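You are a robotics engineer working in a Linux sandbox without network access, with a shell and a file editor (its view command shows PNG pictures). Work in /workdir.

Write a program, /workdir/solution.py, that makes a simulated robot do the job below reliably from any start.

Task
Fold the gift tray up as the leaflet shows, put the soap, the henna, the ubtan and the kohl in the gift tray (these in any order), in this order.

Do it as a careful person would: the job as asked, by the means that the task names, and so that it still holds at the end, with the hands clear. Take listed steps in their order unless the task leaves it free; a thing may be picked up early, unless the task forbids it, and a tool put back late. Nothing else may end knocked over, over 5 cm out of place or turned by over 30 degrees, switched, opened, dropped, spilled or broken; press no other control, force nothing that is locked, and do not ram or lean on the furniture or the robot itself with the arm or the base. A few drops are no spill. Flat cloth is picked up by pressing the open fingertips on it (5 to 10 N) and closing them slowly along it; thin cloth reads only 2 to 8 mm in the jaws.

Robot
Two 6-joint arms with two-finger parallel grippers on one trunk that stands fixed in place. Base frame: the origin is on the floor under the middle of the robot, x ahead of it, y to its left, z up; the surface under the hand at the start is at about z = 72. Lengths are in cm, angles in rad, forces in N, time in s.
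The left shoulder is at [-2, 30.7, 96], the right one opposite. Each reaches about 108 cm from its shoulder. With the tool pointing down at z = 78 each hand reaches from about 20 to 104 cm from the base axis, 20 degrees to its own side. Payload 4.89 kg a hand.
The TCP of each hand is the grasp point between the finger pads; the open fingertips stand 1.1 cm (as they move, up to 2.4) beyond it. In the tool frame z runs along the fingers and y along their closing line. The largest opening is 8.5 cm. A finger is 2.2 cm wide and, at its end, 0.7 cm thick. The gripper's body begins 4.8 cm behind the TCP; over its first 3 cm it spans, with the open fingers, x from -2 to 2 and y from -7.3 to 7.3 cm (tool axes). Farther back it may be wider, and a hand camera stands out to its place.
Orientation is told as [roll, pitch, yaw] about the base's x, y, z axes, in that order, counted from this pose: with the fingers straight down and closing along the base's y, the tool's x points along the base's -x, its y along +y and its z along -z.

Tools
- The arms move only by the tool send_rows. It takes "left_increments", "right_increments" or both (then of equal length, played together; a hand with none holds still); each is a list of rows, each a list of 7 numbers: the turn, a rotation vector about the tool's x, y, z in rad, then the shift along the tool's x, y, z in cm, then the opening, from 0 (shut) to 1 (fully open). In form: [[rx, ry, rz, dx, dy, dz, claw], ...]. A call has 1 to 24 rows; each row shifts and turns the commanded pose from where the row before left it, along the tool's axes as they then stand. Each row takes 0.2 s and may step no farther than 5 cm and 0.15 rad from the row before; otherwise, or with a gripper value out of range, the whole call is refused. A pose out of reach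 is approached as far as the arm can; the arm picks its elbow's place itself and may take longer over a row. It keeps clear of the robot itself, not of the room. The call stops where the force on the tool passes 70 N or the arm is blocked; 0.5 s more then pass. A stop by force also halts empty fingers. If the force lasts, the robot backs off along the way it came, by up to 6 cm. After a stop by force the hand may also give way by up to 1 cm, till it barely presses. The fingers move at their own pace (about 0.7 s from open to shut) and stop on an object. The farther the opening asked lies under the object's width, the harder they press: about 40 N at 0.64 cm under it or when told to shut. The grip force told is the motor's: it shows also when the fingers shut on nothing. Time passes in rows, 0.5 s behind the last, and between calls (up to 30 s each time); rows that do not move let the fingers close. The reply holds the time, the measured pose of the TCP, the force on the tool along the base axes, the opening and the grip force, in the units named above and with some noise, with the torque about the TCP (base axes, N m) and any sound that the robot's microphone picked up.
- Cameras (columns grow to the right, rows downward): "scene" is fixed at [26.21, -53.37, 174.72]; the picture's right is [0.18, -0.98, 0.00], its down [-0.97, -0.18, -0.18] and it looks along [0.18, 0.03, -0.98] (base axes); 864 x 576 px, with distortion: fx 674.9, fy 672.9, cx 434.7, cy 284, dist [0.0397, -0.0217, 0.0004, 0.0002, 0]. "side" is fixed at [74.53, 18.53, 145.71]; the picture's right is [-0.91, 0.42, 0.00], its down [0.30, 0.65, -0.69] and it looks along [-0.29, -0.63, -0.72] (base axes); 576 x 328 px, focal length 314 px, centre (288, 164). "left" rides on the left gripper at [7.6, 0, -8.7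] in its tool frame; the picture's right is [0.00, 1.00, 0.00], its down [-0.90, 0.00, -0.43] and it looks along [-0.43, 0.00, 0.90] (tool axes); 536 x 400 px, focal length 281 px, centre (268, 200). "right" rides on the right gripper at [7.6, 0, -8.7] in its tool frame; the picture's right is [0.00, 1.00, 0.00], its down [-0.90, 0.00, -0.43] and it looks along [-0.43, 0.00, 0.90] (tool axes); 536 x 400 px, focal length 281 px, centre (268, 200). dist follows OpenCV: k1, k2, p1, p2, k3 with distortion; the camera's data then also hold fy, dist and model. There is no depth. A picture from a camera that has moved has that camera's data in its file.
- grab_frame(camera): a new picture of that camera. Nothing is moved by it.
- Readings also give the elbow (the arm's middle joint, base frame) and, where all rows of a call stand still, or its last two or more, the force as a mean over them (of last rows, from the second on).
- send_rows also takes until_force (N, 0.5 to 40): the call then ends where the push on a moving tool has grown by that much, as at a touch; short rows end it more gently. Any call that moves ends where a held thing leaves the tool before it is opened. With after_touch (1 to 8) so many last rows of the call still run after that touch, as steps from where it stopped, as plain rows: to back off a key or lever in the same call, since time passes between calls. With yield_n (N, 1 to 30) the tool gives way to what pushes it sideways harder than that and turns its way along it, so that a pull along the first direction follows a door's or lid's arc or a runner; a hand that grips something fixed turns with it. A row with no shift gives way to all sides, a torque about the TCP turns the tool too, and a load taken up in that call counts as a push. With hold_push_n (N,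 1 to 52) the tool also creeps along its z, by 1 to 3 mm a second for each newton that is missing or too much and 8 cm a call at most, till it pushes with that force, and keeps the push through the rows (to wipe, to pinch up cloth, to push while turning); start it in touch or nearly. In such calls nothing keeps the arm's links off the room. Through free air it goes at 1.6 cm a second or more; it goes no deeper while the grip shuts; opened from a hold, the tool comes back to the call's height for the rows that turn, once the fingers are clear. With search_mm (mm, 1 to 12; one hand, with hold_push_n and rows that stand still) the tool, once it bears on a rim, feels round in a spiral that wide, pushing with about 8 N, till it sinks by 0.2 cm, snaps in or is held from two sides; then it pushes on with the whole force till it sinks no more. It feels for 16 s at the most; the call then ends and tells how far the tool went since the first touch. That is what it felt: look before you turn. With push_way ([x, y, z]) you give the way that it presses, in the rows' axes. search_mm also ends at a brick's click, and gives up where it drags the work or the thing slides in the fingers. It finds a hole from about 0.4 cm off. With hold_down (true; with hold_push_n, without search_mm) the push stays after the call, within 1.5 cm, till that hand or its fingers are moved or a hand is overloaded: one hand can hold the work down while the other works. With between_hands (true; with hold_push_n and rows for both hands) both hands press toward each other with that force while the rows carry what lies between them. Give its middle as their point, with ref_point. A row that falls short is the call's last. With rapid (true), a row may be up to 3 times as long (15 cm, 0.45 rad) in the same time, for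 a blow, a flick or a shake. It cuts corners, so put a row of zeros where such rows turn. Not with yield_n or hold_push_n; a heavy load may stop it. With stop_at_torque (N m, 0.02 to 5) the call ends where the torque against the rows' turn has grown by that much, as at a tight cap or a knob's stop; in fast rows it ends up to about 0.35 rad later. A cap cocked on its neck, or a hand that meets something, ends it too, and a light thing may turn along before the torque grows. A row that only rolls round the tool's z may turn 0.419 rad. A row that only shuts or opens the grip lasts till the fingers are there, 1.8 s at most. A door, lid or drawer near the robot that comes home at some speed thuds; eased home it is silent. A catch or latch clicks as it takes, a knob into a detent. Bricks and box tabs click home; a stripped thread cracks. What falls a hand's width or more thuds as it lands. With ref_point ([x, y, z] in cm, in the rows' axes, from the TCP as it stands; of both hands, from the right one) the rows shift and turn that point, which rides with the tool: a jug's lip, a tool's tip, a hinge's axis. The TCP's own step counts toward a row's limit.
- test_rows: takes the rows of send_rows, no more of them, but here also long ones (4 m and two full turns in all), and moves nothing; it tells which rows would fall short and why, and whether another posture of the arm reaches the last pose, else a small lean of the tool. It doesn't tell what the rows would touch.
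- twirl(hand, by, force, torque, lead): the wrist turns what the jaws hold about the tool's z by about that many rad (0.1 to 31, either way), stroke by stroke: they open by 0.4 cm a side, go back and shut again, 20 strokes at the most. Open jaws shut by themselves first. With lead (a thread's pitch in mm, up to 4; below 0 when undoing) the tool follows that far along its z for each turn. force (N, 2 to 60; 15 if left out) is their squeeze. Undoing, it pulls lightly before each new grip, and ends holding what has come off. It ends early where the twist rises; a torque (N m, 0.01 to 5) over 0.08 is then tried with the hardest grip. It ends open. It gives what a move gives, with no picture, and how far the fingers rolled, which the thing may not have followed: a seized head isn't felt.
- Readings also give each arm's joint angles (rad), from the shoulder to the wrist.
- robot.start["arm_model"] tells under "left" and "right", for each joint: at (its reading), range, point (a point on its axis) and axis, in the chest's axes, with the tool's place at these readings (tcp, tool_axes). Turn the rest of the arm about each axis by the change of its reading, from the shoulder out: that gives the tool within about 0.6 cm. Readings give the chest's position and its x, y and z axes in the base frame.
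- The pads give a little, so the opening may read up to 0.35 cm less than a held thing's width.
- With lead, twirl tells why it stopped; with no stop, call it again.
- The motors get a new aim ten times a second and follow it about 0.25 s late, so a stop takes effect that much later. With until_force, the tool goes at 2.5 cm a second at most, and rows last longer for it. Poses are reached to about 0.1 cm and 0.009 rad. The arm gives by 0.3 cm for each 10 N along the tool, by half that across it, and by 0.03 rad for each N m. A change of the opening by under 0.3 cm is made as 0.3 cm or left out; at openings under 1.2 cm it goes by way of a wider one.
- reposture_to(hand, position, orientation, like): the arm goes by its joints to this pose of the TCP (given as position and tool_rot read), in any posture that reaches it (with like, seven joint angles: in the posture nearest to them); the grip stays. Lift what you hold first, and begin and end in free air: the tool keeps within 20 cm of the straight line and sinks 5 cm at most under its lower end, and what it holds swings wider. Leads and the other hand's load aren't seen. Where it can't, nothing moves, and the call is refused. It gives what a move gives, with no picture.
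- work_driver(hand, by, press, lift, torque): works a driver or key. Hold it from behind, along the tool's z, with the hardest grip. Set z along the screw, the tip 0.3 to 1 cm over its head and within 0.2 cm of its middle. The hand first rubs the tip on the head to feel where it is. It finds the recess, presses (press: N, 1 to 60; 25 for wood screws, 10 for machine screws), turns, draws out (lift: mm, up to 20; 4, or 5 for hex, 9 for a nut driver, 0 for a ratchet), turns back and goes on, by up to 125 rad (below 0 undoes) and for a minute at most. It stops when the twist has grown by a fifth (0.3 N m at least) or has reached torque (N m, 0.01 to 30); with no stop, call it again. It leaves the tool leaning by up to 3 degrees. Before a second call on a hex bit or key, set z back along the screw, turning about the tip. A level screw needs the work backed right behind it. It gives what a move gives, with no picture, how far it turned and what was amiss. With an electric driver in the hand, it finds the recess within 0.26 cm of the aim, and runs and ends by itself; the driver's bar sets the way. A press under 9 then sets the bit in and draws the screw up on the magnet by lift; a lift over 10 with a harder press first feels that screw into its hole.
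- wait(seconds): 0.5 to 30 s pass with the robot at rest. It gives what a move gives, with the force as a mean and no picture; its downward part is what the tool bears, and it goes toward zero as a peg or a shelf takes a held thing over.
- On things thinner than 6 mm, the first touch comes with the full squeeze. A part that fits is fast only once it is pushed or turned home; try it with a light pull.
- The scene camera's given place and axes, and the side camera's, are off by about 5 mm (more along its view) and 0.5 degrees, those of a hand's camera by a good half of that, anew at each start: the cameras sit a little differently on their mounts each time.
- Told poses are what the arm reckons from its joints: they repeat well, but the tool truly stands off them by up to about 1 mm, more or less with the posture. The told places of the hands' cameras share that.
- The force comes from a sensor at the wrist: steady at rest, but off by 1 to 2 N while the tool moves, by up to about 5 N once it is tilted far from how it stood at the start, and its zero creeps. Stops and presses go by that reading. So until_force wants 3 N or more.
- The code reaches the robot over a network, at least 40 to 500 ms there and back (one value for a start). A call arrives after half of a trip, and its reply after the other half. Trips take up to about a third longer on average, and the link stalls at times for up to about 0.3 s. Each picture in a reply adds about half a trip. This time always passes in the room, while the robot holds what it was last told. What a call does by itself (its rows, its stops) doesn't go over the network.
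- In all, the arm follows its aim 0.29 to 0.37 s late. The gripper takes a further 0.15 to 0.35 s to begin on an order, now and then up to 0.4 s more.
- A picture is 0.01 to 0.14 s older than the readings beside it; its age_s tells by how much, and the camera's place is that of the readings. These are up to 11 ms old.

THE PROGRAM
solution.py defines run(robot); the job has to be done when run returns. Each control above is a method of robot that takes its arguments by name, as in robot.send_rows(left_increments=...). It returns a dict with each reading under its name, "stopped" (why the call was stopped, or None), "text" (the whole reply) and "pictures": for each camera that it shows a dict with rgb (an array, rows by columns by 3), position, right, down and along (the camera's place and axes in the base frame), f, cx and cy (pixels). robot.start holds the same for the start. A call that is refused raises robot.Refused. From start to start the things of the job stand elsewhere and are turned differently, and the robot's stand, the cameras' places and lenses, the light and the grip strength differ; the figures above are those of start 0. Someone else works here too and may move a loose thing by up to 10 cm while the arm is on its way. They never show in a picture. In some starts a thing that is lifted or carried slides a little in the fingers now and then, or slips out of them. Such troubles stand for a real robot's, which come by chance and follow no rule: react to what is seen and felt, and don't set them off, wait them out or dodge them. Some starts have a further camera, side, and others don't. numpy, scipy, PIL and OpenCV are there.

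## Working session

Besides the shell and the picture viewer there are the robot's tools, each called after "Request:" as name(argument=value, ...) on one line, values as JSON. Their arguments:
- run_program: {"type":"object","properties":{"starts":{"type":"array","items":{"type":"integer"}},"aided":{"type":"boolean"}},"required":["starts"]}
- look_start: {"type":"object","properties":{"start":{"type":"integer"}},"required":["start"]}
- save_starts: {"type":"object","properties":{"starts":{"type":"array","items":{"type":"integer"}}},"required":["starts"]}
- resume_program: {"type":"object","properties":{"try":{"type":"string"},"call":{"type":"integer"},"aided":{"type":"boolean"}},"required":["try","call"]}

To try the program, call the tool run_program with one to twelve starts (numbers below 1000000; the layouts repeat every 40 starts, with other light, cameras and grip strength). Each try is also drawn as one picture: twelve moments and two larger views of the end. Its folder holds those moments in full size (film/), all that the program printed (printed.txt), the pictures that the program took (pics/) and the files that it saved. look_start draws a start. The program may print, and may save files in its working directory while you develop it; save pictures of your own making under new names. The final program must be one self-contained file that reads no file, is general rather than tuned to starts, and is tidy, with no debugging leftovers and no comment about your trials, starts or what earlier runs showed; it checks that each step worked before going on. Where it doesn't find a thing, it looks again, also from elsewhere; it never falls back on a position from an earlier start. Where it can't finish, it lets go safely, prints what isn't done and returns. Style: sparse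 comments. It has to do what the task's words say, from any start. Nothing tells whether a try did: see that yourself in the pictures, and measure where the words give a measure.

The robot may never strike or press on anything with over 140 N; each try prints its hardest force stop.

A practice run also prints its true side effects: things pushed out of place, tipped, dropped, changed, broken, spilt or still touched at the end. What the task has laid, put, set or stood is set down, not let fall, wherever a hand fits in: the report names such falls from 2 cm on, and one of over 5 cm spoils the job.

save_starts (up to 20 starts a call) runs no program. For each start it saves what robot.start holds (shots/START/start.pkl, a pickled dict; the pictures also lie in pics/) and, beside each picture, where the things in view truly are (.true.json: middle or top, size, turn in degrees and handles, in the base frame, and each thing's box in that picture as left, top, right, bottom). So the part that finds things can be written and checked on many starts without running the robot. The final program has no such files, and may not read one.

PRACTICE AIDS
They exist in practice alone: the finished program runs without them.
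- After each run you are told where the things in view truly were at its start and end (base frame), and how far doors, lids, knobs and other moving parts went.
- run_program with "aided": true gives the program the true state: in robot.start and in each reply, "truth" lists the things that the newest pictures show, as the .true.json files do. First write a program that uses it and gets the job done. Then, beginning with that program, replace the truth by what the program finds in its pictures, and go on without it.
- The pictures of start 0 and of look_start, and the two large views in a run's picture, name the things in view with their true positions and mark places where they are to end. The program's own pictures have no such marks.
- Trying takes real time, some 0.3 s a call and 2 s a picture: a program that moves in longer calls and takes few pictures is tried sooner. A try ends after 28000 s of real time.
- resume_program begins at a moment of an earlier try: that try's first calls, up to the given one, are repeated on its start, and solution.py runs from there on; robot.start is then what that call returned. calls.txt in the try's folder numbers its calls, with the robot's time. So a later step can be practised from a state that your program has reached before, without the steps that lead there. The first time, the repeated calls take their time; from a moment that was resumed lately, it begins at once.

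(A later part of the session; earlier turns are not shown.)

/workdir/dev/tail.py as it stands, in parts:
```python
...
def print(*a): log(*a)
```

View /tmp/ends.png

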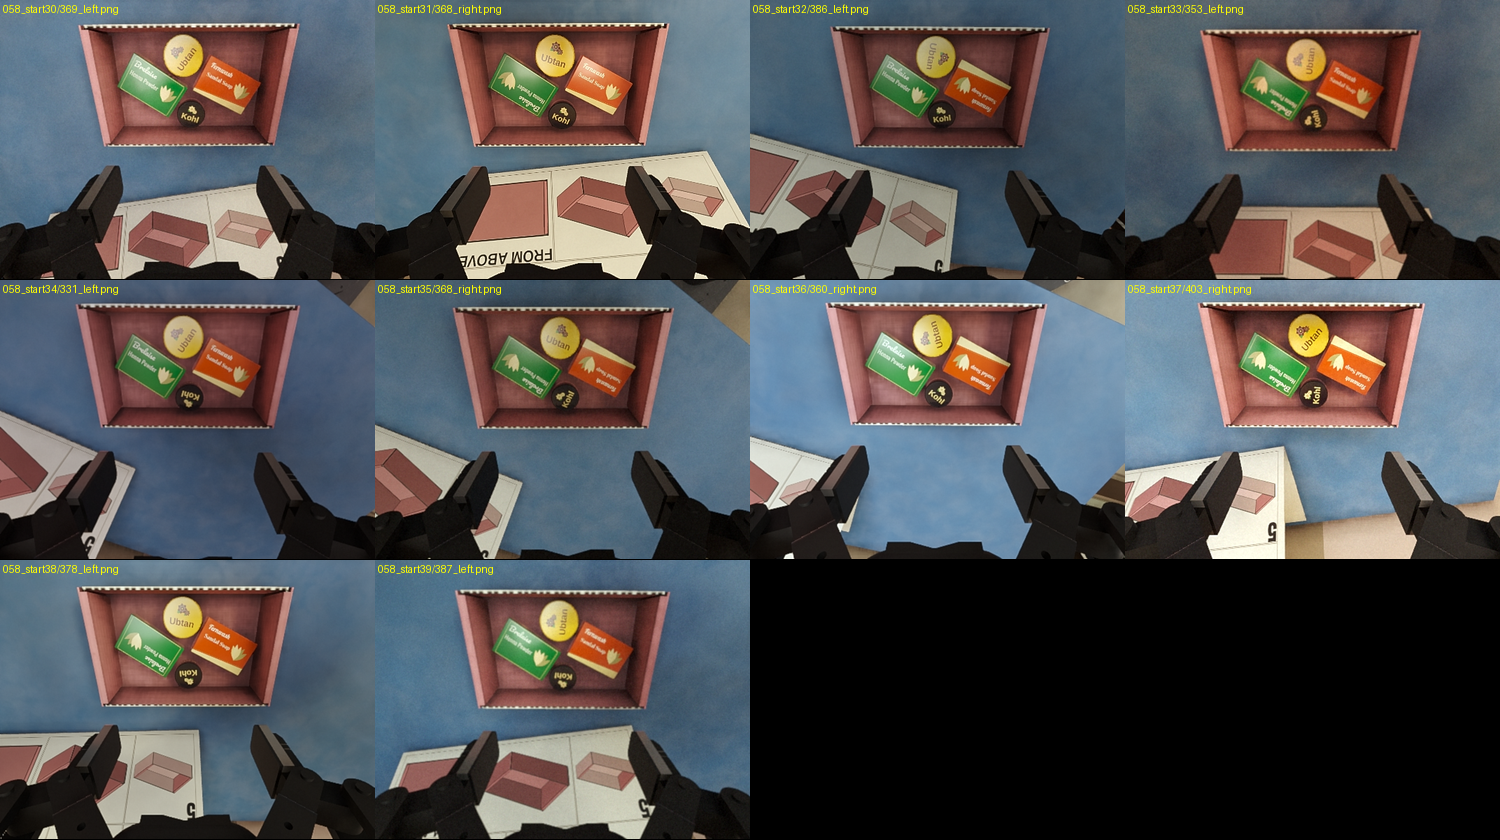

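```bash
cd /workdir && for s in 30 31 32 33 34 35 36 37 38 39; do echo "== $s: $(ls runs/058_start$s/pics/ | grep png | sort -V | tail -42 | sed 's/.png//; s/_left/l/; s/_right/r/; s/_scene/SCENE/; s/_side/sd/' | tr '\n' ' ')"; done
```

```text
== 30: 127sd 129r 132r 138r 145r 151r 154l 162l 171l 179l 224l 228r 229SCENE 230sd 232r 238r 240r 247r 282r 286r 287SCENE 288sd 290r 295r 297r 299r 301r 308r 314r 316r 318r 325r 331r 334l 337l 339l 346l 352l 354l 356l 362l 369l 
== 31: 128r 129SCENE 130sd 133l 139l 141l 147l 151r 160r 169r 177r 218r 223r 224SCENE 225sd 229l 234l 237l 244l 282l 286r 287SCENE 288sd 292l 297l 301r 303r 305r 311r 317r 319r 322r 328r 334r 336r 338r 345r 351r 353r 355r 361r 368r 
== 32: 156l 163l 169l 172r 180r 188r 196r 235r 239r 240SCENE 241sd 244l 251l 288l 292r 293SCENE 294sd 296r 298r 300r 303r 305r 312r 319r 321r 323r 331r 332SCENE 333sd 335r 337r 339r 345r 352r 355l 357l 363l 369l 372l 374l 380l 386l 
== 33: 103r 110r 120l 128l 137l 145l 150r 151SCENE 152sd 154r 161r 169r 177r 216r 220r 221SCENE 222sd 225l 234l 270l 275r 276SCENE 277sd 279r 281r 283r 289r 296r 298r 301r 303r 309r 316r 318r 320r 326r 332r 336l 339l 341l 347l 353l 
== 34: 082SCENE 083sd 085r 093r 102r 111r 115r 116SCENE 117sd 120l 128l 138l 146l 191l 196r 197SCENE 198sd 200r 206r 242r 247r 248SCENE 249sd 252r 257r 259r 261r 264r 270r 276r 279r 281r 288r 295r 297r 299r 305r 312r 315l 317l 324l 331l 
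== 35: 190r 191SCENE 192sd 195l 203l 240l 244r 245SCENE 246sd 249l 254l 258r 260r 263r 265r 271r 278r 280r 282r 290r 291SCENE 292sd 294r 296r 299r 301r 308r 315r 318l 320l 331r 332SCENE 333sd 335r 337r 339r 345r 351r 353r 356r 362r 368r 
== 36: 121r 127r 128SCENE 129sd 131r 137r 140l 149l 158l 166l 209l 213r 214SCENE 215sd 217r 223r 258r 263r 264SCENE 265sd 268l 270l 276l 283l 288l 292r 295r 297r 303r 309r 312r 314r 320r 326r 328r 330r 337r 343r 345r 347r 354r 360r 
== 37: 182l 187l 188SCENE 189sd 191l 196l 200r 206r 214r 222r 258r 263l 264SCENE 265sd 267l 273l 312l 316l 317SCENE 318sd 321r 324r 326r 333r 340r 342r 344r 346SCENE 347sd 349r 351r 357r 363r 366l 370l 372l 378l 384l 388r 391r 397r 403r 
== 38: 135r 138r 144r 151r 157r 160l 169l 177l 186l 227l 232r 233SCENE 234sd 236r 241r 243r 250r 287r 291r 292SCENE 293sd 295r 301r 303r 305r 308r 310r 317r 323r 325r 328r 330r 337r 343r 346l 348l 355l 361l 363l 365l 372l 378l 
== 39: 158sd 161l 167l 170r 178r 186r 194r 231r 235r 236SCENE 237sd 240l 245l 247l 255l 293l 297r 298SCENE 299sd 301r 303r 305r 311r 318r 320r 322r 331r 332SCENE 333sd 335r 337r 339r 346r 353r 356l 358l 364l 370l 372l 375l 381l 387l 
```

```bash
cd /workdir && R=runs/058_start; python - <<'EOF'
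import cv2, numpy as np
R='/workdir/runs/058_start'
rows=[(32,['323_right','331_right','332_scene','339_right']),(35,['282_right','290_right','291_scene','301_right']),(35,['320_left','331_right','332_scene','339_right']),(37,['342_right','344_right','346_scene','351_right']),(39,['322_right','331_right','332_scene','339_right'])]
out=[]
for s,names in rows:
    r=[]
    for n in names:
        im=cv2.resize(cv2.imread(f'{R}{s}/pics/{n}.png'),(380,270),interpolation=cv2.INTER_AREA)
        cv2.putText(im,f'{s} {n}',(4,16),0,0.55,(0,255,255),1); r.append(im)
    out.append(np.hstack(r))
cv2.imwrite('/tmp/slips.png',np.vstack(out))
EOF
```

```text
(no output)
```

View /tmp/slips.png

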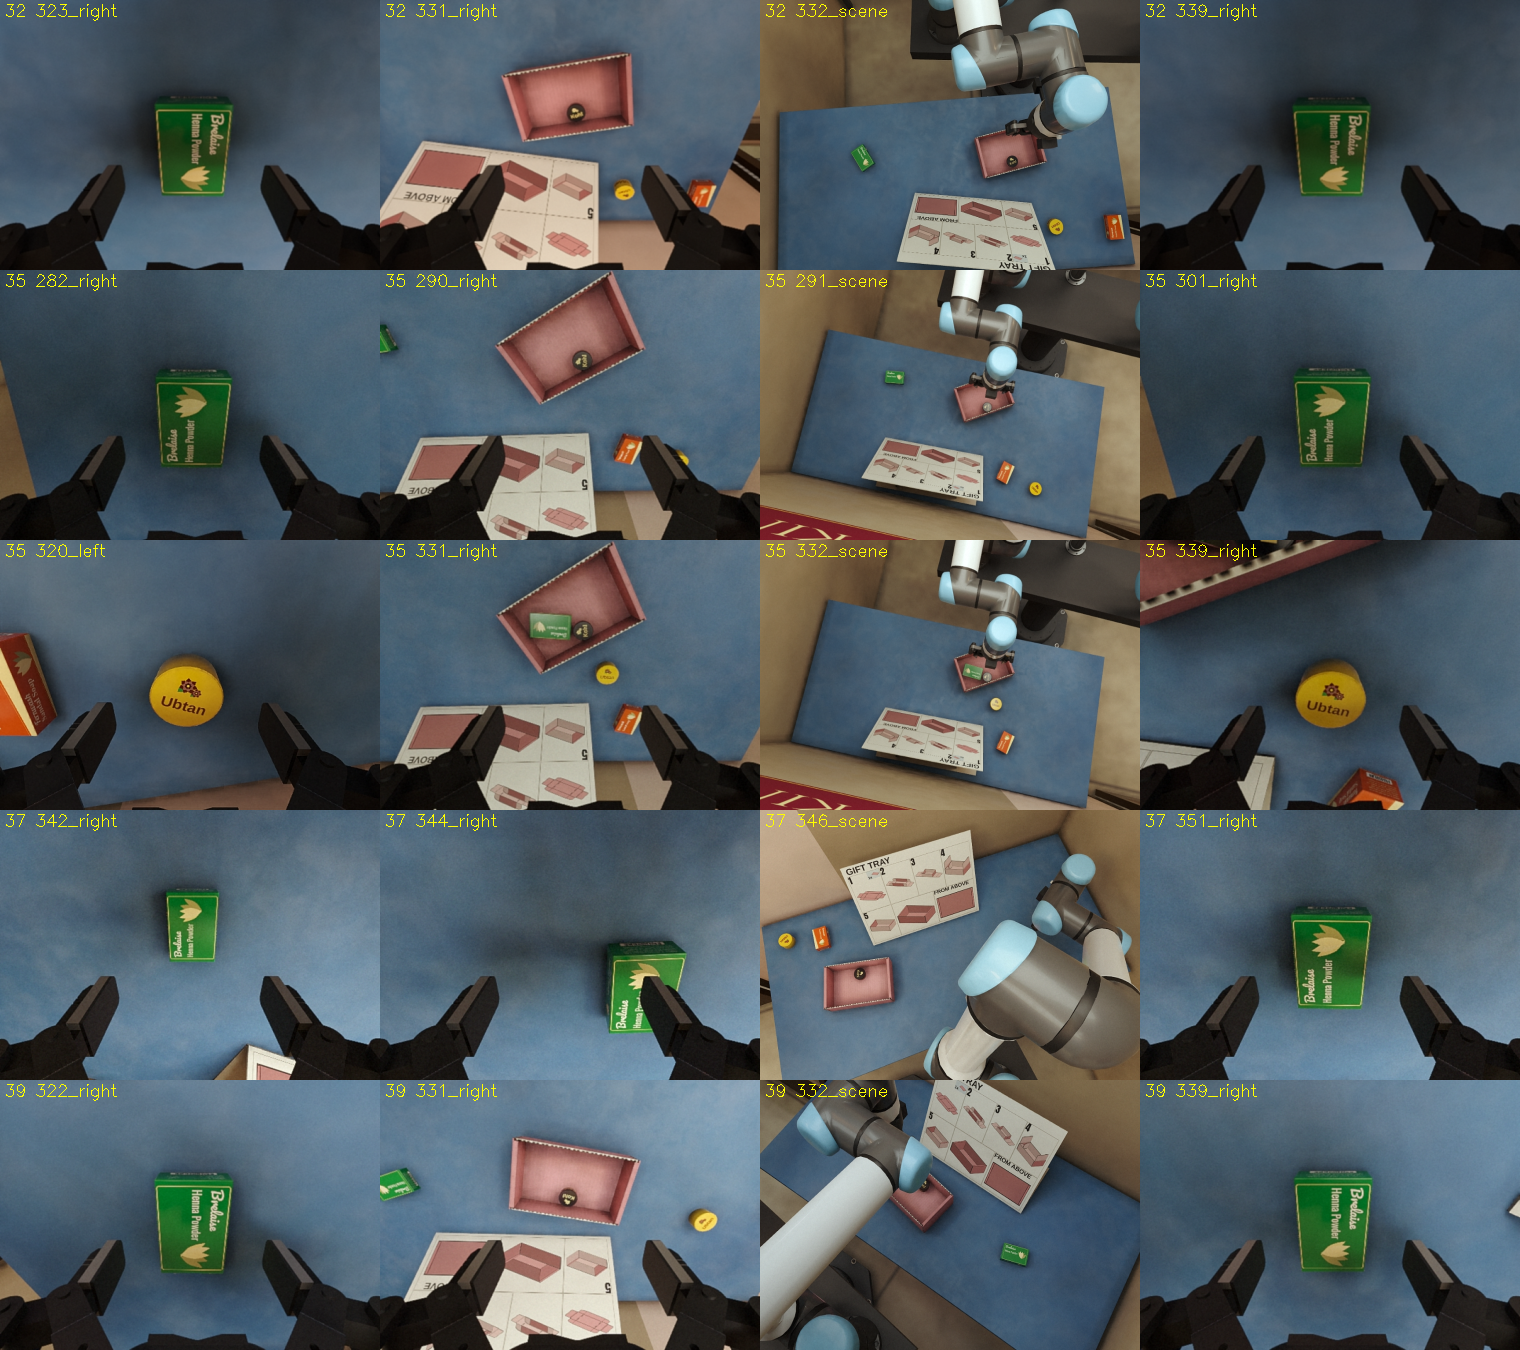

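```bash
cd /workdir && cp solution.py /workdir/dev/final_solution.py && md5sum solution.py runs/058_start35/solution.py && python - <<'EOF'
def seq(s):
    L=[l.split() for l in open(f'/workdir/runs/058_start{s}/calls.txt')]
    t=0; out=[]
    for n,tt,_,k in L:
        out.append((int(n),float(tt)-t,k)); t=float(tt)
    return out
def show(s,a,b):
    print(s,' '.join((f'\n  [{n}]G' if k=='grab_frame' else f'{"w" if k=="wait" else ""}{d:.1f}') for n,d,k in seq(s) if a<=n<=b))
show(35,1,327)
show(32,276,292); show(39,274,292)
EOF
```

```text
9d0f50ce7c26fb0af2f3b22e10520b98  solution.py
9d0f50ce7c26fb0af2f3b22e10520b98  runs/058_start35/solution.py
35 
  [1]G 
  [2]G 
  [3]G 
  [4]G 5.7 3.2 
  [7]G 
  [8]G 
  [9]G 7.5 4.8 
  [12]G 4.3 4.6 2.2 1.6 1.6 
  [18]G 5.0 4.7 2.2 2.0 1.3 5.8 w3.8 2.3 1.6 4.1 2.8 5.6 w8.9 3.2 2.2 
  [34]G 1.9 1.7 4.6 2.2 1.6 1.7 
  [41]G 4.5 4.7 2.3 2.0 1.4 5.7 w3.9 2.4 1.6 3.9 2.8 5.6 w8.8 3.2 2.3 
  [57]G 1.9 5.8 2.8 
  [61]G 
  [62]G 
  [63]G 6.8 4.9 
  [66]G 6.1 3.4 4.7 2.1 1.6 1.7 
  [73]G 3.4 4.0 7.6 w7.8 3.0 2.3 
  [80]G 2.8 4.0 7.5 w7.8 3.0 2.3 
  [87]G 1.9 5.8 5.0 
  [91]G 
  [92]G 
  [93]G 4.7 
  [95]G 5.3 4.6 2.2 1.6 1.7 
  [101]G 3.5 4.0 7.5 w7.9 3.0 2.0 
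  [108]G 2.7 4.1 7.5 w7.8 3.0 2.0 
  [115]G 2.7 4.7 2.3 2.0 1.4 5.8 w3.8 2.8 1.8 4.0 6.5 5.3 3.8 6.5 1.2 2.2 1.6 1.6 3.6 6.9 2.3 1.5 1.6 3.3 3.1 1.7 2.2 4.1 2.1 2.4 1.3 1.5 2.6 2.1 
  [150]G 2.3 5.0 3.5 
  [154]G 
  [155]G 
  [156]G 6.0 4.9 
  [159]G 6.8 3.4 4.6 2.2 1.7 1.5 
  [166]G 3.6 4.7 2.3 2.2 1.3 5.8 w3.8 2.8 1.5 4.1 6.5 5.2 3.7 6.2 1.2 2.2 1.6 1.6 1.5 6.8 4.5 3.0 2.0 3.4 2.3 2.3 1.3 1.1 1.2 1.2 1.6 2.6 2.0 
  [200]G 2.3 5.8 5.1 
  [204]G 
  [205]G 
  [206]G 6.0 5.3 
  [209]G 7.5 1.8 2.8 1.8 
  [214]G 5.6 4.2 
  [217]G 4.5 
  [219]G 1.6 2.1 
  [222]G 2.5 
  [224]G 2.1 3.0 2.0 2.0 4.3 
  [230]G 5.5 3.0 1.7 2.4 2.0 
  [236]G 6.1 
  [238]G 2.5 
  [240]G 2.0 3.0 2.0 2.3 1.2 1.8 3.8 
  [248]G 
  [249]G 
  [250]G 3.9 
  [252]G 6.1 
  [254]G 1.7 1.7 
  [257]G 2.4 
  [259]G 1.9 3.0 1.8 2.0 6.0 3.8 
  [266]G 5.4 3.0 1.6 2.4 3.2 
  [272]G 4.7 4.3 
  [275]G 2.8 
  [277]G 2.0 2.9 2.1 1.9 2.8 1.8 1.2 4.9 4.0 
  [287]G 
  [288]G 
  [289]G 3.9 
  [291]G 2.8 
  [293]G 2.6 
  [295]G 2.1 3.0 1.9 2.0 2.4 
  [301]G 5.4 3.0 2.1 2.6 2.1 
  [307]G 3.5 
  [309]G 2.3 
  [311]G 1.9 3.0 2.1 1.9 4.7 
  [317]G 5.5 2.9 1.6 2.4 3.0 
  [323]G 1.7 1.3 1.2 1.2
32 
  [276]G 2.3 
  [278]G 1.8 3.0 1.7 2.2 1.2 1.8 4.4 
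  [286]G 
  [287]G 
  [288]G 4.1 
  [290]G 4.7 
  [292]G
39 
  [274]G 2.4 
  [276]G 2.1 3.0 1.9 2.0 2.9 1.2 1.8 3.7 
  [285]G 
  [286]G 
  [287]G 3.7 
  [289]G 3.8 
  [291]G 2.5
```

```bash
cd /workdir && grep -nE "roll_end|pinch_end|lock_tabs|bear_down|close_end" runs/057_start296/moves.txt | tail -48 | cut -c1-170
```

```text
106:147 roll_end 1550 l tip [-7.79 -0.07  7.22] F [-0.3  0.5  4.7] w 0.0 18.0 oF [ 1. -0. 45.] 
107:148 roll_end 1551 l tip [-8.96 -0.06  5.72] F [ 0.1 -0.2  4. ] w 5.84 0.9 oF [ 1. -0. 45.] 
108:149 roll_end 1551 l tip [-8.96 -0.06  5.7 ] F [ 0.4 -0.   4. ] w 5.84 1.1 oF [ 0.  0. 45.] 
109:150 bear_down 981 r tip [ 3.93 -0.04  0.44] F [ 2.1  0.5 30.1] w 0.0 18.7 oF [ 1. -1.  3.] 
110:151 bear_down 986 r tip [ 3.92 -0.03  0.45] F [-0.7  1.9 30.2] w 0.0 18.4 oF [ 1. -0.  3.] 
111:152 bear_down 986 r tip [ 3.93 -0.04  0.44] F [ 1.9  0.5 29.8] w 0.0 18.0 oF [ 0. -0.  3.] 
112:153 pinch_end 1579 l tip [-9.25 -0.02  1.95] F [-1.4  1.4  2.2] w 3.33 1.4 oF [ 2.  1. 29.] stopped in row 19 (left hand): the held thing left the tool;
113:154 pinch_end 1579 l tip [-10.4   -0.05   2.85] F [ 4.5  0.8 -4.5] w 0.96 27.6 oF [ 1.  0. 30.] 
114:155 pinch_end 1579 l tip [-10.4   -0.05   2.85] F [ 4.8  0.6 -4.7] w 0.96 27.8 oF [ 1. -0. 30.] 
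115:156 lock_tabs 1591 l tip [-10.39  -0.05   2.85] F [-7.9 -0.4 25.4] w 0.96 28.2 oF [ 3.  1. 28.] 
116:157 lock_tabs 1591 l tip [-10.37  -0.03   2.83] F [-10.4  -0.7  32.6] w 0.96 27.8 oF [ 3.  1. 28.] 
117:158 lock_tabs 1591 l tip [-10.39  -0.02   2.44] F [-10.7  -0.8  33.4] w 0.96 27.9 oF [ 3.  1. 28.] 
118:160 lock_tabs 1591 l tip [-10.4    0.01   2.06] F [-10.6  -0.4  33. ] w 0.96 27.6 oF [ 3.  1. 28.] 
119:162 lock_tabs 1591 l tip [-10.38   0.01   1.63] F [-10.6  -0.4  32.8] w 0.96 27.7 oF [ 3.  1. 28.] 
120:164 lock_tabs 1596 l tip [-10.39   0.01   1.6 ] F [-2.5  3.   2.5] w 0.96 27.2 oF [ 2.  0. 30.] 
121:165 lock_tabs 1597 l tip [-10.47  -0.06   9.95] F [-0.6  0.9  0.9] w 3.65 0.1 oF [ 2.  0. 30.] 
122:166 lock_tabs 1598 l tip [-9.99 -0.04  7.29] F [-0.3  0.9  0.8] w 0.0 20.7 oF [ 1. -2. 31.] 
123:167 lock_tabs 1600 l tip [-9.88 -0.02  6.64] F [-1.3 -0.3 14.5] w 0.0 20.5 oF [ 1. -2. 30.] 
124:168 lock_tabs 1600 l tip [-9.88 -0.02  6.64] F [-1.8 -0.3 16.6] w 0.0 20.3 oF [ 2. -2. 30.] 
125:169 lock_tabs 1600 l tip [-9.84 -0.01  6.54] F [-2.5 -0.6 19.3] w 0.0 20.5 oF [ 2. -1. 30.] 
126:170 lock_tabs 1600 l tip [-9.83 -0.04  6.46] F [-3.4 -0.7 21.2] w 0.0 20.2 oF [ 2. -1. 30.] 
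127:171 lock_tabs 1600 l tip [-9.83 -0.04  6.45] F [-4.8 -0.9 26.2] w 0.0 21.0 oF [ 2. -1. 29.] 
128:172 lock_tabs 1603 l tip [-9.98 -0.09  9.97] F [-1.1  0.7  0.6] w 0.0 20.7 oF [ 1. -2. 30.] 
129:173 close_end 1535 l tip [-10.43   0.    10.94] F [-1.5  0.8  1.5] w 3.6 0.0 oF [ 1. -2. 31.] 
137:186 bear_down 981 l tip [-3.96  0.05  0.45] F [-12.2  -2.3  44.1] w 0.0 18.1 oF [ 0. -0.  0.] 
138:187 bear_down 986 l tip [-3.95  0.05  0.46] F [-1.8  0.6 44.4] w 0.0 18.0 oF [ 0. -1.  0.] 
139:188 bear_down 986 l tip [-3.96  0.05  0.47] F [ 1.8 -0.6 45.8] w 0.0 18.2 oF [ 0. -1.  0.] 
149:200 roll_end 1548 r tip [25.87 -0.06  0.25] F [ 0.3 -0.1 -0.5] w 0.0 20.3 oF [ 0.  0. 46.] 
150:201 roll_end 1549 r tip [12.03  0.   10.8 ] F [1.9 0.4 0.4] w 0.0 18.0 oF [ 1.  0. 46.] 
151:202 roll_end 1550 r tip [ 7.87 -0.05  7.2 ] F [-0.2  0.5  2.3] w 0.0 18.6 oF [ 1.  1. 46.] 
152:203 roll_end 1551 r tip [ 8.99 -0.03  5.68] F [ 1.1 -0.   2.8] w 5.79 0.4 oF [ 0. -0. 46.] 
153:204 roll_end 1551 r tip [ 8.98 -0.03  5.68] F [ 1.1 -0.1  2.7] w 5.79 0.7 oF [ 0. -0. 46.] 
154:205 bear_down 981 l tip [-4.19  0.    0.48] F [ 4.8  1.5 28.8] w 0.0 18.0 oF [ 1. -1.  3.] 
155:206 bear_down 986 l tip [-4.19  0.    0.48] F [ 0.1  0.5 29.5] w 0.0 17.7 oF [ 1. -0.  2.] 
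156:207 bear_down 986 l tip [-4.19  0.    0.48] F [-0.3  0.4 29.6] w 0.0 18.3 oF [ 1. -0.  3.] 
157:208 pinch_end 1579 r tip [ 9.   -0.    3.38] F [1.1 0.8 0. ] w 3.81 1.8 oF [-1.  0. 30.] stopped in row 13 (right hand): the held thing left the tool
158:209 pinch_end 1579 r tip [ 9.63 -0.01  2.01] F [-2.9  0.5  0.3] w 2.59 1.4 oF [-0.  0. 29.] stopped in row 11 (right hand): the held thing left the tool
159:210 pinch_end 1579 r tip [10.49 -0.03  2.65] F [-2.9 -0.4 -9.8] w 0.91 18.1 oF [-0.  0. 30.] 
160:211 lock_tabs 1591 r tip [10.49 -0.    2.37] F [-6.2 -7.9 20.4] w 0.96 19.1 oF [ 2.  1. 28.] 
161:212 lock_tabs 1596 r tip [10.49  0.01  2.36] F [ 0.8  0.  -1.9] w 0.96 19.1 oF [ 0.  1. 29.] 
162:213 lock_tabs 1597 r tip [10.49 -0.07  9.99] F [ 0.3 -0.4 -0.5] w 3.65 0.1 oF [ 0.  1. 29.] 
163:214 lock_tabs 1598 r tip [10.06 -0.1   7.3 ] F [ 0.3 -0.1  0.5] w 0.0 22.7 oF [ 0.  1. 29.] 
164:215 lock_tabs 1600 r tip [10.04 -0.06  6.59] F [-1.2 -2.1 14.5] w 0.0 22.4 oF [ 1.  1. 29.] 
165:216 lock_tabs 1600 r tip [10.01 -0.08  6.51] F [-1.5 -2.2 17.2] w 0.0 22.7 oF [ 1.  1. 29.] 
166:217 lock_tabs 1600 r tip [ 9.98 -0.07  6.42] F [-2.6 -3.  21.5] w 0.0 22.6 oF [ 1.  1. 28.] 
167:218 lock_tabs 1600 r tip [ 9.98 -0.07  6.42] F [-2.8 -3.8 24.7] w 0.0 22.9 oF [ 2.  1. 28.] 
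168:219 lock_tabs 1603 r tip [10.05 -0.05  9.95] F [ 0.4 -0.2 -0.8] w 0.0 22.9 oF [ 0.  1. 29.] 
169:220 close_end 1535 r tip [10.48 -0.07 10.92] F [ 0.2 -0.  -0.6] w 3.6 0.0 oF [ 0.  1. 29.] 
```

```bash
cd /workdir && cat > solution.py <<'EOF'
def run(robot):
    s = robot.start
    print('STOPPED:', s['stopped'])
    print([l for l in s['text'].split('\n') if any(w in l for w in ('heard', 'force', 'position', 'opening')) and 'chest' not in l])
EOF
```

```text
(no output)
```

Request:
resume_program(try="058_start35", call=135)

```text
start 35: the program ran to its end; ended at 427 s after 0 calls; force stops 1, the hardest at 70 N; side effects: gift tray is still touched; gift tray left side is still touched; gift tray left inner is still touched; picture: runs/059_start35/film.png
truly, at the start (base frame, cm): gift tray middle [51.7, -29.4, 72.1], turned 124.0 degrees; soap middle [75.7, -10.6, 73.3], turned 168.0 degrees; gift tray inside top [51.3, -29.6, 72.3], turned 124.0 degrees; henna middle [50.5, -65.5, 73.1], turned 101.0 degrees; ubtan middle [78.6, 2.6, 73.5], turned 61.0 degrees; kohl middle [46.5, -75.1, 73.1], turned 109.0 degrees; gift tray left back ear middle [51.2, -46.0, 72.1], turned to 0.0 degrees (shut 90.0, open 0.0); gift tray left inner wall middle [63.3, -46.7, 72.1], turned to 0.0 degrees (shut 90.0, open 0.0); gift tray left wall top middle [61.4, -43.9, 72.1], turned to 0.0 degrees (shut 90.0, open 0.0); gift tray right front ear middle [52.2, -12.8, 72.1], turned to 0.0 degrees (shut 90.0, open 0.0); gift tray left outer wall middle [59.5, -41.0, 72.1], turned to 0.0 degrees (shut 90.0, open 0.0); gift tray right inner wall middle [40.0, -12.0, 72.1], turned to 0.0 degrees (shut 90.0, open 0.0); gift tray right wall top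 middle [41.9, -14.8, 72.1], turned to 0.0 degrees (shut 90.0, open 0.0); gift tray right outer wall middle [43.9, -17.7, 72.1], turned to 0.0 degrees (shut 90.0, open 0.0); gift tray back wall middle [43.5, -34.8, 72.1], turned to 0.0 degrees (shut 90.0, open 0.0); gift tray right back ear middle [36.1, -23.6, 72.1], turned to 0.0 degrees (shut 90.0, open 0.0)
truly, at the end (base frame, cm): gift tray middle [51.7, -29.5, 72.1], turned 124.0 degrees; soap middle [75.7, -10.6, 73.3], turned 168.0 degrees; gift tray inside top [51.3, -29.7, 72.3], turned 124.0 degrees; henna middle [50.5, -65.5, 73.1], turned 101.0 degrees; ubtan middle [78.6, 2.6, 73.5], turned 61.0 degrees; kohl middle [46.5, -75.1, 73.1], turned 109.0 degrees; gift tray left wall top middle [57.5, -38.2, 78.6], turned to 68.5 degrees (shut 90.0, open 0.0); gift tray left inner wall middle [57.3, -38.0, 75.6], turned to 111.5 degrees (shut 90.0, open 0.0); gift tray left outer wall middle [57.7, -38.5, 75.3], turned to 90.0 degrees (shut 90.0, open 0.0); gift tray left back ear middle [54.2, -40.5, 75.5], turned to 89.6 degrees (shut 90.0, open 0.0); gift tray left front ear middle [60.8, -36.0, 75.5], turned to 89.6 degrees (shut 90.0, open 0.0); gift tray right back ear middle [42.3, -22.8, 75.5], turned to 83.7 degrees (shut 90.0, open 0.0); gift tray right front ear middle [49.0, -18.3, 75.5], turned to 83.5 degrees (shut 90.0, open 0.0); gift tray back wall middle [45.8, -33.4, 75.3], turned to 83.6 degrees (shut 90.0, open 0.0); gift tray front wall middle [57.5, -25.6, 75.3], turned to 83.6 degrees (shut 90.0, open 0.0); gift tray right outer wall middle [43.9, -17.9, 72.2], turned to 0.1 degrees (shut 90.0, open 0.0)
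truly, parts that move: gift tray left back ear turns from 90 (shut) to 0 (open) degrees: 0 at the start, -13.1 to 143.4 on the way, 89.6 at the end; gift tray left inner wall turns from 90 (shut) to 0 (open) degrees: 0 at the start, 0 to 111.5 on the way, 111.5 at the end; gift tray left wall top turns from 90 (shut) to 0 (open) degrees: 0 at the start, 0 to 72.5 on the way, 68.5 at the end; gift tray right front ear turns from 90 (shut) to 0 (open) degrees: 0 at the start, -14.2 to 141.4 on the way, 83.5 at the end; gift tray left outer wall turns from 90 (shut) to 0 (open) degrees: 0 at the start, 0 to 91.2 on the way, 90 at the end; gift tray right inner wall turns from 90 (shut) to 0 (open) degrees: 0 at the start, 0 to 0 on the way, -0 at the end; gift tray right wall top turns from 90 (shut) to 0 (open) degrees: 0 at the start, 0 to 0 on the way, -0 at the end; gift tray right outer wall turns from 90 (shut) to 0 (open) degrees: 0 at the start, 0 to 0.1 on the way, 0.1 at the end
STOPPED: stopped in row 24 (left hand): the force on the tool passed its limit at 70 N (the readings are from after the stop); the commanded pose is now the measured one
['left_position: [48.99, -25.7, 74.9]', 'left_wrist_force: [-2.3, 1.5, 2.2]', 'left_opening: 0.0', 'left_finger_force: 21.0', 'right_position: [57.45, -38.36, 77.56]', 'right_wrist_force: [-0.3, 0.1, 1.2]', 'right_opening: 0.93', 'right_finger_force: 4.9', 'stopped in row 24 (left hand): the force on the tool passed its limit at 70 N (the readings are from after the stop); the commanded pose is now the measured one']
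```

Request:
resume_program(try="058_start35", call=244)

```text
start 35: the program ran to its end; ended at 710 s after 0 calls; force stops 1, the hardest at 70 N; side effects: gift henna is still touched; picture: runs/060_start35/film.png
truly, at the start (base frame, cm): gift tray middle [51.7, -29.4, 72.1], turned 124.0 degrees; soap middle [75.7, -10.6, 73.3], turned 168.0 degrees; gift tray inside top [51.3, -29.6, 72.3], turned 124.0 degrees; henna middle [50.5, -65.5, 73.1], turned 101.0 degrees; ubtan middle [78.6, 2.6, 73.5], turned 61.0 degrees; kohl middle [46.5, -75.1, 73.1], turned 109.0 degrees; gift tray left back ear middle [51.2, -46.0, 72.1], turned to 0.0 degrees (shut 90.0, open 0.0); gift tray left inner wall middle [63.3, -46.7, 72.1], turned to 0.0 degrees (shut 90.0, open 0.0); gift tray left wall top middle [61.4, -43.9, 72.1], turned to 0.0 degrees (shut 90.0, open 0.0); gift tray right front ear middle [52.2, -12.8, 72.1], turned to 0.0 degrees (shut 90.0, open 0.0); gift tray left outer wall middle [59.5, -41.0, 72.1], turned to 0.0 degrees (shut 90.0, open 0.0); gift tray right inner wall middle [40.0, -12.0, 72.1], turned to 0.0 degrees (shut 90.0, open 0.0); gift tray right wall top middle [41.9, -14.8, 72.1], turned to 0.0 degrees (shut 90.0, open 0.0); gift tray right outer wall middle [43.9, -17.7, 72.1], turned to 0.0 degrees (shut 90.0, open 0.0); gift tray back wall middle [43.5, -34.8, 72.1], turned to 0.0 degrees (shut 90.0, open 0.0); gift tray right back ear middle [36.1, -23.6, 72.1], turned to 0.0 degrees (shut 90.0, open 0.0)
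truly, at the end (base frame, cm): gift tray middle [49.4, -26.3, 72.1], turned 123.0 degrees; soap middle [75.7, -10.6, 73.3], turned 168.0 degrees; gift tray inside top [49.1, -26.5, 72.3], turned 123.0 degrees; henna middle [50.5, -65.5, 82.0], turned 101.0 degrees; ubtan middle [78.6, 2.6, 73.5], turned 61.0 degrees; kohl middle [52.6, -23.8, 73.4], turned -172.0 degrees; gift tray left wall top middle [55.1, -35.1, 78.4], turned to 93.5 degrees (shut 90.0, open 0.0); gift tray left outer wall middle [55.3, -35.4, 75.3], turned to 89.6 degrees (shut 90.0, open 0.0); gift tray left inner wall middle [54.9, -34.8, 75.3], turned to 85.8 degrees (shut 90.0, open 0.0); gift tray back wall middle [43.8, -29.9, 75.3], turned to 89.4 degrees (shut 90.0, open 0.0); leaflet middle [83.0, -41.0, 85.3], turned -86.0 degrees; gift tray front wall middle [55.0, -22.6, 75.3], turned to 89.3 degrees (shut 90.0, open 0.0)
truly, parts that move: gift tray left back ear turns from 90 (shut) to 0 (open) degrees: 0 at the start, 0 to 89.7 on the way, 89.6 at the end; gift tray left inner wall turns from 90 (shut) to 0 (open) degrees: 0 at the start, 0 to 111.5 on the way, 85.8 at the end; gift tray left wall top turns from 90 (shut) to 0 (open) degrees: 0 at the start, 0 to 95 on the way, 93.5 at the end; gift tray right front ear turns from 90 (shut) to 0 (open) degrees: 0 at the start, 0 to 90 on the way, 89.6 at the end; gift tray left outer wall turns from 90 (shut) to 0 (open) degrees: 0 at the start, 0 to 90 on the way, 89.6 at the end; gift tray right inner wall turns from 90 (shut) to 0 (open) degrees: 0 at the start, 0 to 108 on the way, 86 at the end; gift tray right wall top turns from 90 (shut) to 0 (open) degrees: 0 at the start, 0 to 95.9 on the way, 93.4 at the end; gift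 tray right outer wall turns from 90 (shut) to 0 (open) degrees: 0 at the start, 0 to 90.4 on the way, 89.6 at the end
STOPPED: None
['left_position: [47.89, 37.94, 105.12]', 'left_wrist_force: [-0.4, 0.0, -0.7]', 'left_opening: 8.47', 'left_finger_force: 0.0', 'right_position: [50.51, -65.53, 83.34]', 'right_wrist_force: [0.0, 0.3, -0.4]', 'right_opening: 5.05', 'right_finger_force: 17.7']
```

Request:
resume_program(try="058_start35", call=282)

```text
start 35: the program ran to its end; ended at 796 s after 0 calls; force stops 0; side effects: gift ubtan is still touched; picture: runs/061_start35/film.png
truly, at the start (base frame, cm): gift tray middle [51.7, -29.4, 72.1], turned 124.0 degrees; soap middle [75.7, -10.6, 73.3], turned 168.0 degrees; gift tray inside top [51.3, -29.6, 72.3], turned 124.0 degrees; henna middle [50.5, -65.5, 73.1], turned 101.0 degrees; ubtan middle [78.6, 2.6, 73.5], turned 61.0 degrees; kohl middle [46.5, -75.1, 73.1], turned 109.0 degrees; gift tray left back ear middle [51.2, -46.0, 72.1], turned to 0.0 degrees (shut 90.0, open 0.0); gift tray left inner wall middle [63.3, -46.7, 72.1], turned to 0.0 degrees (shut 90.0, open 0.0); gift tray left wall top middle [61.4, -43.9, 72.1], turned to 0.0 degrees (shut 90.0, open 0.0); gift tray right front ear middle [52.2, -12.8, 72.1], turned to 0.0 degrees (shut 90.0, open 0.0); gift tray left outer wall middle [59.5, -41.0, 72.1], turned to 0.0 degrees (shut 90.0, open 0.0); gift tray right inner wall middle [40.0, -12.0, 72.1], turned to 0.0 degrees (shut 90.0, open 0.0); gift tray right wall top middle [41.9, -14.8, 72.1], turned to 0.0 degrees (shut 90.0, open 0.0); gift tray right outer wall middle [43.9, -17.7, 72.1], turned to 0.0 degrees (shut 90.0, open 0.0); gift tray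 back wall middle [43.5, -34.8, 72.1], turned to 0.0 degrees (shut 90.0, open 0.0); gift tray right back ear middle [36.1, -23.6, 72.1], turned to 0.0 degrees (shut 90.0, open 0.0)
truly, at the end (base frame, cm): gift tray middle [49.4, -26.3, 72.1], turned 123.0 degrees; soap middle [75.7, -10.6, 73.3], turned 168.0 degrees; gift tray inside top [49.1, -26.5, 72.3], turned 123.0 degrees; henna middle [52.0, -30.1, 73.4], turned -90.0 degrees; ubtan middle [47.1, -28.4, 82.7], turned 98.0 degrees; kohl middle [52.6, -23.8, 73.4], turned -172.0 degrees; gift tray back wall middle [43.8, -29.9, 75.3], turned to 89.4 degrees (shut 90.0, open 0.0); gift tray left wall top middle [55.1, -35.1, 78.4], turned to 93.5 degrees (shut 90.0, open 0.0); gift tray right wall top middle [43.7, -17.5, 78.4], turned to 93.4 degrees (shut 90.0, open 0.0); gift tray front wall middle [55.0, -22.6, 75.3], turned to 89.4 degrees (shut 90.0, open 0.0); gift tray left inner wall middle [54.9, -34.8, 75.3], turned to 85.8 degrees (shut 90.0, open 0.0); gift tray left outer wall middle [55.3, -35.4, 75.3], turned to 89.6 degrees (shut 90.0, open 0.0); gift tray right inner wall middle [43.9, -17.8, 75.3], turned to 86.0 degrees (shut 90.0, open 0.0); gift tray right outer wall middle [43.5, -17.2, 75.3], turned to 89.6 degrees (shut 90.0, open 0.0); leaflet middle [83.0, -41.0, 85.3], turned -86.0 degrees
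truly, parts that move: gift tray left back ear turns from 90 (shut) to 0 (open) degrees: 0 at the start, 0 to 0 on the way, 0 at the end; gift tray left inner wall turns from 90 (shut) to 0 (open) degrees: 0 at the start, 0 to 85.8 on the way, 85.8 at the end; gift tray left wall top turns from 90 (shut) to 0 (open) degrees: 0 at the start, 0 to 93.5 on the way, 93.5 at the end; gift tray right front ear turns from 90 (shut) to 0 (open) degrees: 0 at the start, 0 to 0 on the way, 0 at the end; gift tray left outer wall turns from 90 (shut) to 0 (open) degrees: 0 at the start, 0 to 89.6 on the way, 89.6 at the end; gift tray right inner wall turns from 90 (shut) to 0 (open) degrees: 0 at the start, 0 to 86 on the way, 86 at the end; gift tray right wall top turns from 90 (shut) to 0 (open) degrees: 0 at the start, 0 to 93.4 on the way, 93.4 at the end; gift tray right outer wall turns from 90 (shut) to 0 (open) degrees: 0 at the start, 0 to 89.6 on the way, 89.6 at the end
STOPPED: None
['left_position: [47.29, -28.28, 83.69]', 'left_wrist_force: [0.4, 0.8, -0.6]', 'left_mean force: [-0.42, -0.22, -0.79]', 'left_opening: 4.76', 'left_finger_force: 17.5', 'right_position: [38.05, -71.91, 105.21]', 'right_wrist_force: [0.0, 0.5, 0.0]', 'right_mean force: [-0.05, 0.5, 0.18]', 'right_opening: 8.47', 'right_finger_force: 0.3']
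```

Request:
resume_program(try="058_start32", call=282)

```text
start 32: the program ran to its end; ended at 795 s after 0 calls; force stops 0; side effects: gift henna was dropped, not set down; henna was let fall 7 cm into its place; picture: runs/062_start32/film.png
truly, at the start (base frame, cm): gift tray middle [45.2, -33.5, 72.1], turned -79.0 degrees; soap middle [48.1, 1.1, 73.3], turned 162.0 degrees; gift tray inside top [45.6, -33.4, 72.3], turned -79.0 degrees; henna middle [51.9, -71.9, 73.1], turned 33.0 degrees; ubtan middle [72.9, -3.0, 73.5], turned -61.0 degrees; kohl middle [70.1, -64.4, 73.1], turned 82.0 degrees; gift tray right front ear middle [38.1, -48.5, 72.1], turned to 0.0 degrees (shut 90.0, open 0.0); gift tray right wall top middle [48.4, -50.7, 72.1], turned to 0.0 degrees (shut 90.0, open 0.0); gift tray right inner wall middle [49.0, -54.1, 72.1], turned to 0.0 degrees (shut 90.0, open 0.0); gift tray right outer wall middle [47.8, -47.3, 72.1], turned to 0.0 degrees (shut 90.0, open 0.0); gift tray right back ear middle [57.2, -45.0, 72.1], turned to 0.0 degrees (shut 90.0, open 0.0); gift tray front wall middle [35.5, -35.3, 72.1], turned to 0.0 degrees (shut 90.0, open 0.0); gift tray left back ear middle [52.3, -18.5, 72.1], turned to 0.0 degrees (shut 90.0, open 0.0); gift tray left inner wall middle [41.4, -13.0, 72.1], turned to 0.0 degrees (shut 90.0, open 0.0); gift tray left wall top middle [42.0, -16.3, 72.1], turned to 0.0 degrees (shut 90.0, open 0.0); gift tray left outer wall middle [42.6, -19.8, 72.1], turned to 0.0 degrees (shut 90.0, open 0.0)
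truly, at the end (base frame, cm): gift tray middle [48.4, -19.1, 72.1], turned -75.0 degrees; soap middle [72.6, 17.4, 73.3], turned -175.0 degrees; gift tray inside top [48.8, -19.0, 72.3], turned -75.0 degrees; henna middle [51.9, -71.9, 73.1], turned 36.0 degrees; ubtan middle [72.9, -3.0, 73.5], turned -61.0 degrees; kohl middle [52.0, -17.8, 73.4], turned 113.0 degrees; gift tray right front ear middle [47.6, -30.2, 75.2], turned to 89.6 degrees (shut 90.0, open 0.0); gift tray right wall top middle [51.2, -29.3, 78.4], turned to 93.6 degrees (shut 90.0, open 0.0); gift tray right outer wall middle [51.3, -29.6, 75.3], turned to 89.6 degrees (shut 90.0, open 0.0); gift tray right inner wall middle [51.1, -28.9, 75.3], turned to 85.8 degrees (shut 90.0, open 0.0); gift tray right back ear middle [54.7, -28.3, 75.2], turned to 89.6 degrees (shut 90.0, open 0.0)
truly, parts that move: gift tray right front ear turns from 90 (shut) to 0 (open) degrees: 0 at the start, -15.7 to 144.2 on the way, 89.6 at the end; gift tray right wall top turns from 90 (shut) to 0 (open) degrees: 0 at the start, 0 to 94.9 on the way, 93.6 at the end; gift tray right inner wall turns from 90 (shut) to 0 (open) degrees: 0 at the start, 0 to 111.1 on the way, 85.8 at the end; gift tray right outer wall turns from 90 (shut) to 0 (open) degrees: 0 at the start, 0 to 90.1 on the way, 89.6 at the end; gift tray right back ear turns from 90 (shut) to 0 (open) degrees: 0 at the start, -13.8 to 140.9 on the way, 89.6 at the end; gift tray front wall turns from 90 (shut) to 0 (open) degrees: 0 at the start, 0 to 142.1 on the way, 89.4 at the end; gift tray left back ear turns from 90 (shut) to 0 (open) degrees: 0 at the start, -13.8 to 140.5 on the way, 89.6 at the end; gift tray left inner wall turns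 from 90 (shut) to 0 (open) degrees: 0 at the start, 0 to 108.8 on the way, 86.3 at the end
STOPPED: stopped in row 5 (right hand): the held thing left the tool; the commanded pose is now the measured one
['left_position: [48.07, 37.93, 105.08]', 'left_wrist_force: [0.4, 0.2, -0.5]', 'left_opening: 8.53', 'left_finger_force: 0.0', 'right_position: [51.94, -71.9, 83.36]', 'right_wrist_force: [-0.2, 1.4, -0.2]', 'right_opening: 4.59', 'right_finger_force: 0.0']
```

Request:
resume_program(try="058_start39", call=281)

```text
start 39: the program ran to its end; ended at 815 s after 0 calls; force stops 0; side effects: none; picture: runs/063_start39/film.png
truly, at the start (base frame, cm): gift tray middle [41.8, -32.9, 72.1], turned -91.0 degrees; soap middle [39.6, -1.0, 73.3], turned -37.0 degrees; gift tray inside top [42.2, -32.9, 72.3], turned -91.0 degrees; henna middle [51.2, -72.8, 73.1], turned -104.0 degrees; ubtan middle [56.4, 5.7, 73.5], turned 162.0 degrees; kohl middle [39.8, -64.9, 73.1], turned -135.0 degrees; gift tray left inner wall middle [42.3, -12.0, 72.1], turned to 0.0 degrees (shut 90.0, open 0.0); gift tray left wall top middle [42.2, -15.4, 72.1], turned to 0.0 degrees (shut 90.0, open 0.0); gift tray left outer wall middle [42.1, -18.9, 72.1], turned to 0.0 degrees (shut 90.0, open 0.0); gift tray left back ear middle [51.8, -19.6, 72.1], turned to 0.0 degrees (shut 90.0, open 0.0); gift tray left front ear middle [32.4, -19.2, 72.1], turned to 0.0 degrees (shut 90.0, open 0.0); gift tray right inner wall middle [41.4, -53.8, 72.1], turned to 0.0 degrees (shut 90.0, open 0.0); gift tray back wall middle [51.6, -33.1, 72.1], turned to 0.0 degrees (shut 90.0, open 0.0); gift tray right wall top middle [41.5, -50.4, 72.1], turned to 0.0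 degrees (shut 90.0, open 0.0); gift tray front wall middle [32.0, -32.7, 72.1], turned to 0.0 degrees (shut 90.0, open 0.0); gift tray right front ear middle [31.9, -46.2, 72.1], turned to 0.0 degrees (shut 90.0, open 0.0)
truly, at the end (base frame, cm): gift tray middle [49.7, -24.7, 72.1], turned -95.0 degrees; soap middle [50.7, 23.8, 73.3], turned 6.0 degrees; gift tray inside top [50.1, -24.8, 72.3], turned -95.0 degrees; henna middle [54.7, -61.7, 73.1], turned -67.0 degrees; ubtan middle [56.4, 5.7, 73.5], turned 162.0 degrees; kohl middle [53.8, -24.9, 73.4], turned -101.0 degrees; gift tray right back ear middle [52.6, -35.5, 75.2], turned to 89.6 degrees (shut 90.0, open 0.0); gift tray right wall top middle [48.9, -35.2, 78.4], turned to 93.5 degrees (shut 90.0, open 0.0); gift tray right outer wall middle [48.9, -35.5, 75.3], turned to 89.6 degrees (shut 90.0, open 0.0); gift tray right inner wall middle [48.9, -34.8, 75.3], turned to 85.8 degrees (shut 90.0, open 0.0); gift tray right front ear middle [45.2, -34.9, 75.2], turned to 89.6 degrees (shut 90.0, open 0.0); leaflet middle [75.0, -34.0, 85.3], turned -86.0 degrees; gift tray back wall middle [56.4, -25.2, 75.3], turned to 89.3 degrees (shut 90.0, open 0.0); gift tray front wall middle [43.1, -24.2, 75.3], turned to 89.3 degrees (shut 90.0, open 0.0); gift tray left back ear middle [54.3, -14.5, 75.2], turned to 89.6 degrees (shut 90.0, open 0.0); gift tray left wall top middle [50.6, -14.2, 78.4], turned to 92.8 degrees (shut 90.0, open 0.0)
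truly, parts that move: gift tray left inner wall turns from 90 (shut) to 0 (open) degrees: 0 at the start, 0 to 106.2 on the way, 86.5 at the end; gift tray left wall top turns from 90 (shut) to 0 (open) degrees: 0 at the start, 0 to 99.6 on the way, 92.8 at the end; gift tray left outer wall turns from 90 (shut) to 0 (open) degrees: 0 at the start, 0 to 90.4 on the way, 89.6 at the end; gift tray left back ear turns from 90 (shut) to 0 (open) degrees: 0 at the start, -13.6 to 138.3 on the way, 89.6 at the end; gift tray left front ear turns from 90 (shut) to 0 (open) degrees: 0 at the start, -18.8 to 144 on the way, 89.6 at the end; gift tray right inner wall turns from 90 (shut) to 0 (open) degrees: 0 at the start, 0 to 109.6 on the way, 85.8 at the end; gift tray back wall turns from 90 (shut) to 0 (open) degrees: 0 at the start, 0 to 141.4 on the way, 89.3 at the end; gift tray right wall top turns from 90 (shut) to 0 (open) degrees: 0 at the start, 0 to 94.9 on the way, 93.5 at the end
STOPPED: stopped in row 10 (right hand): the held thing left the tool; the commanded pose is now the measured one
['left_position: [48.0, 37.98, 105.25]', 'left_wrist_force: [1.3, -0.5, 0.0]', 'left_opening: 8.53', 'left_finger_force: 0.1', 'right_position: [55.36, -58.49, 83.52]', 'right_wrist_force: [-0.7, 0.0, -0.4]', 'right_opening: 4.63', 'right_finger_force: 0.1']
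```

```bash
cd /workdir && cp dev/final_solution.py solution.py && md5sum solution.py runs/058_start30/solution.py
```

```text
9d0f50ce7c26fb0af2f3b22e10520b98  solution.py
9d0f50ce7c26fb0af2f3b22e10520b98  runs/058_start30/solution.py
```

```bash
cd /workdir && for s in 30 31 32 33 34 35 36 37 38 39; do cmp solution.py runs/058_start$s/solution.py && echo -n "same$s "; done; echo; wc -l solution.py; python -c "import solution; print(callable(solution.run))"; grep -nE "truth|open\(|imwrite|pickle|development|STOPPED:" solution.py; tail -12 solution.py
```

```text
same30 same31 same32 same33 same34 same35 same36 same37 same38 same39 
1654 solution.py
True


def run(robot):
    job = Job(robot)
    try:
        job.fold()
        job.pack()
    except Exception as reason:
        print('Trouble:', reason)
    job.bench.leave()
    undone = ', '.join(job.undone())
    print(f'Not done: {undone}.' if undone else 'The tray is folded and packed.')
```

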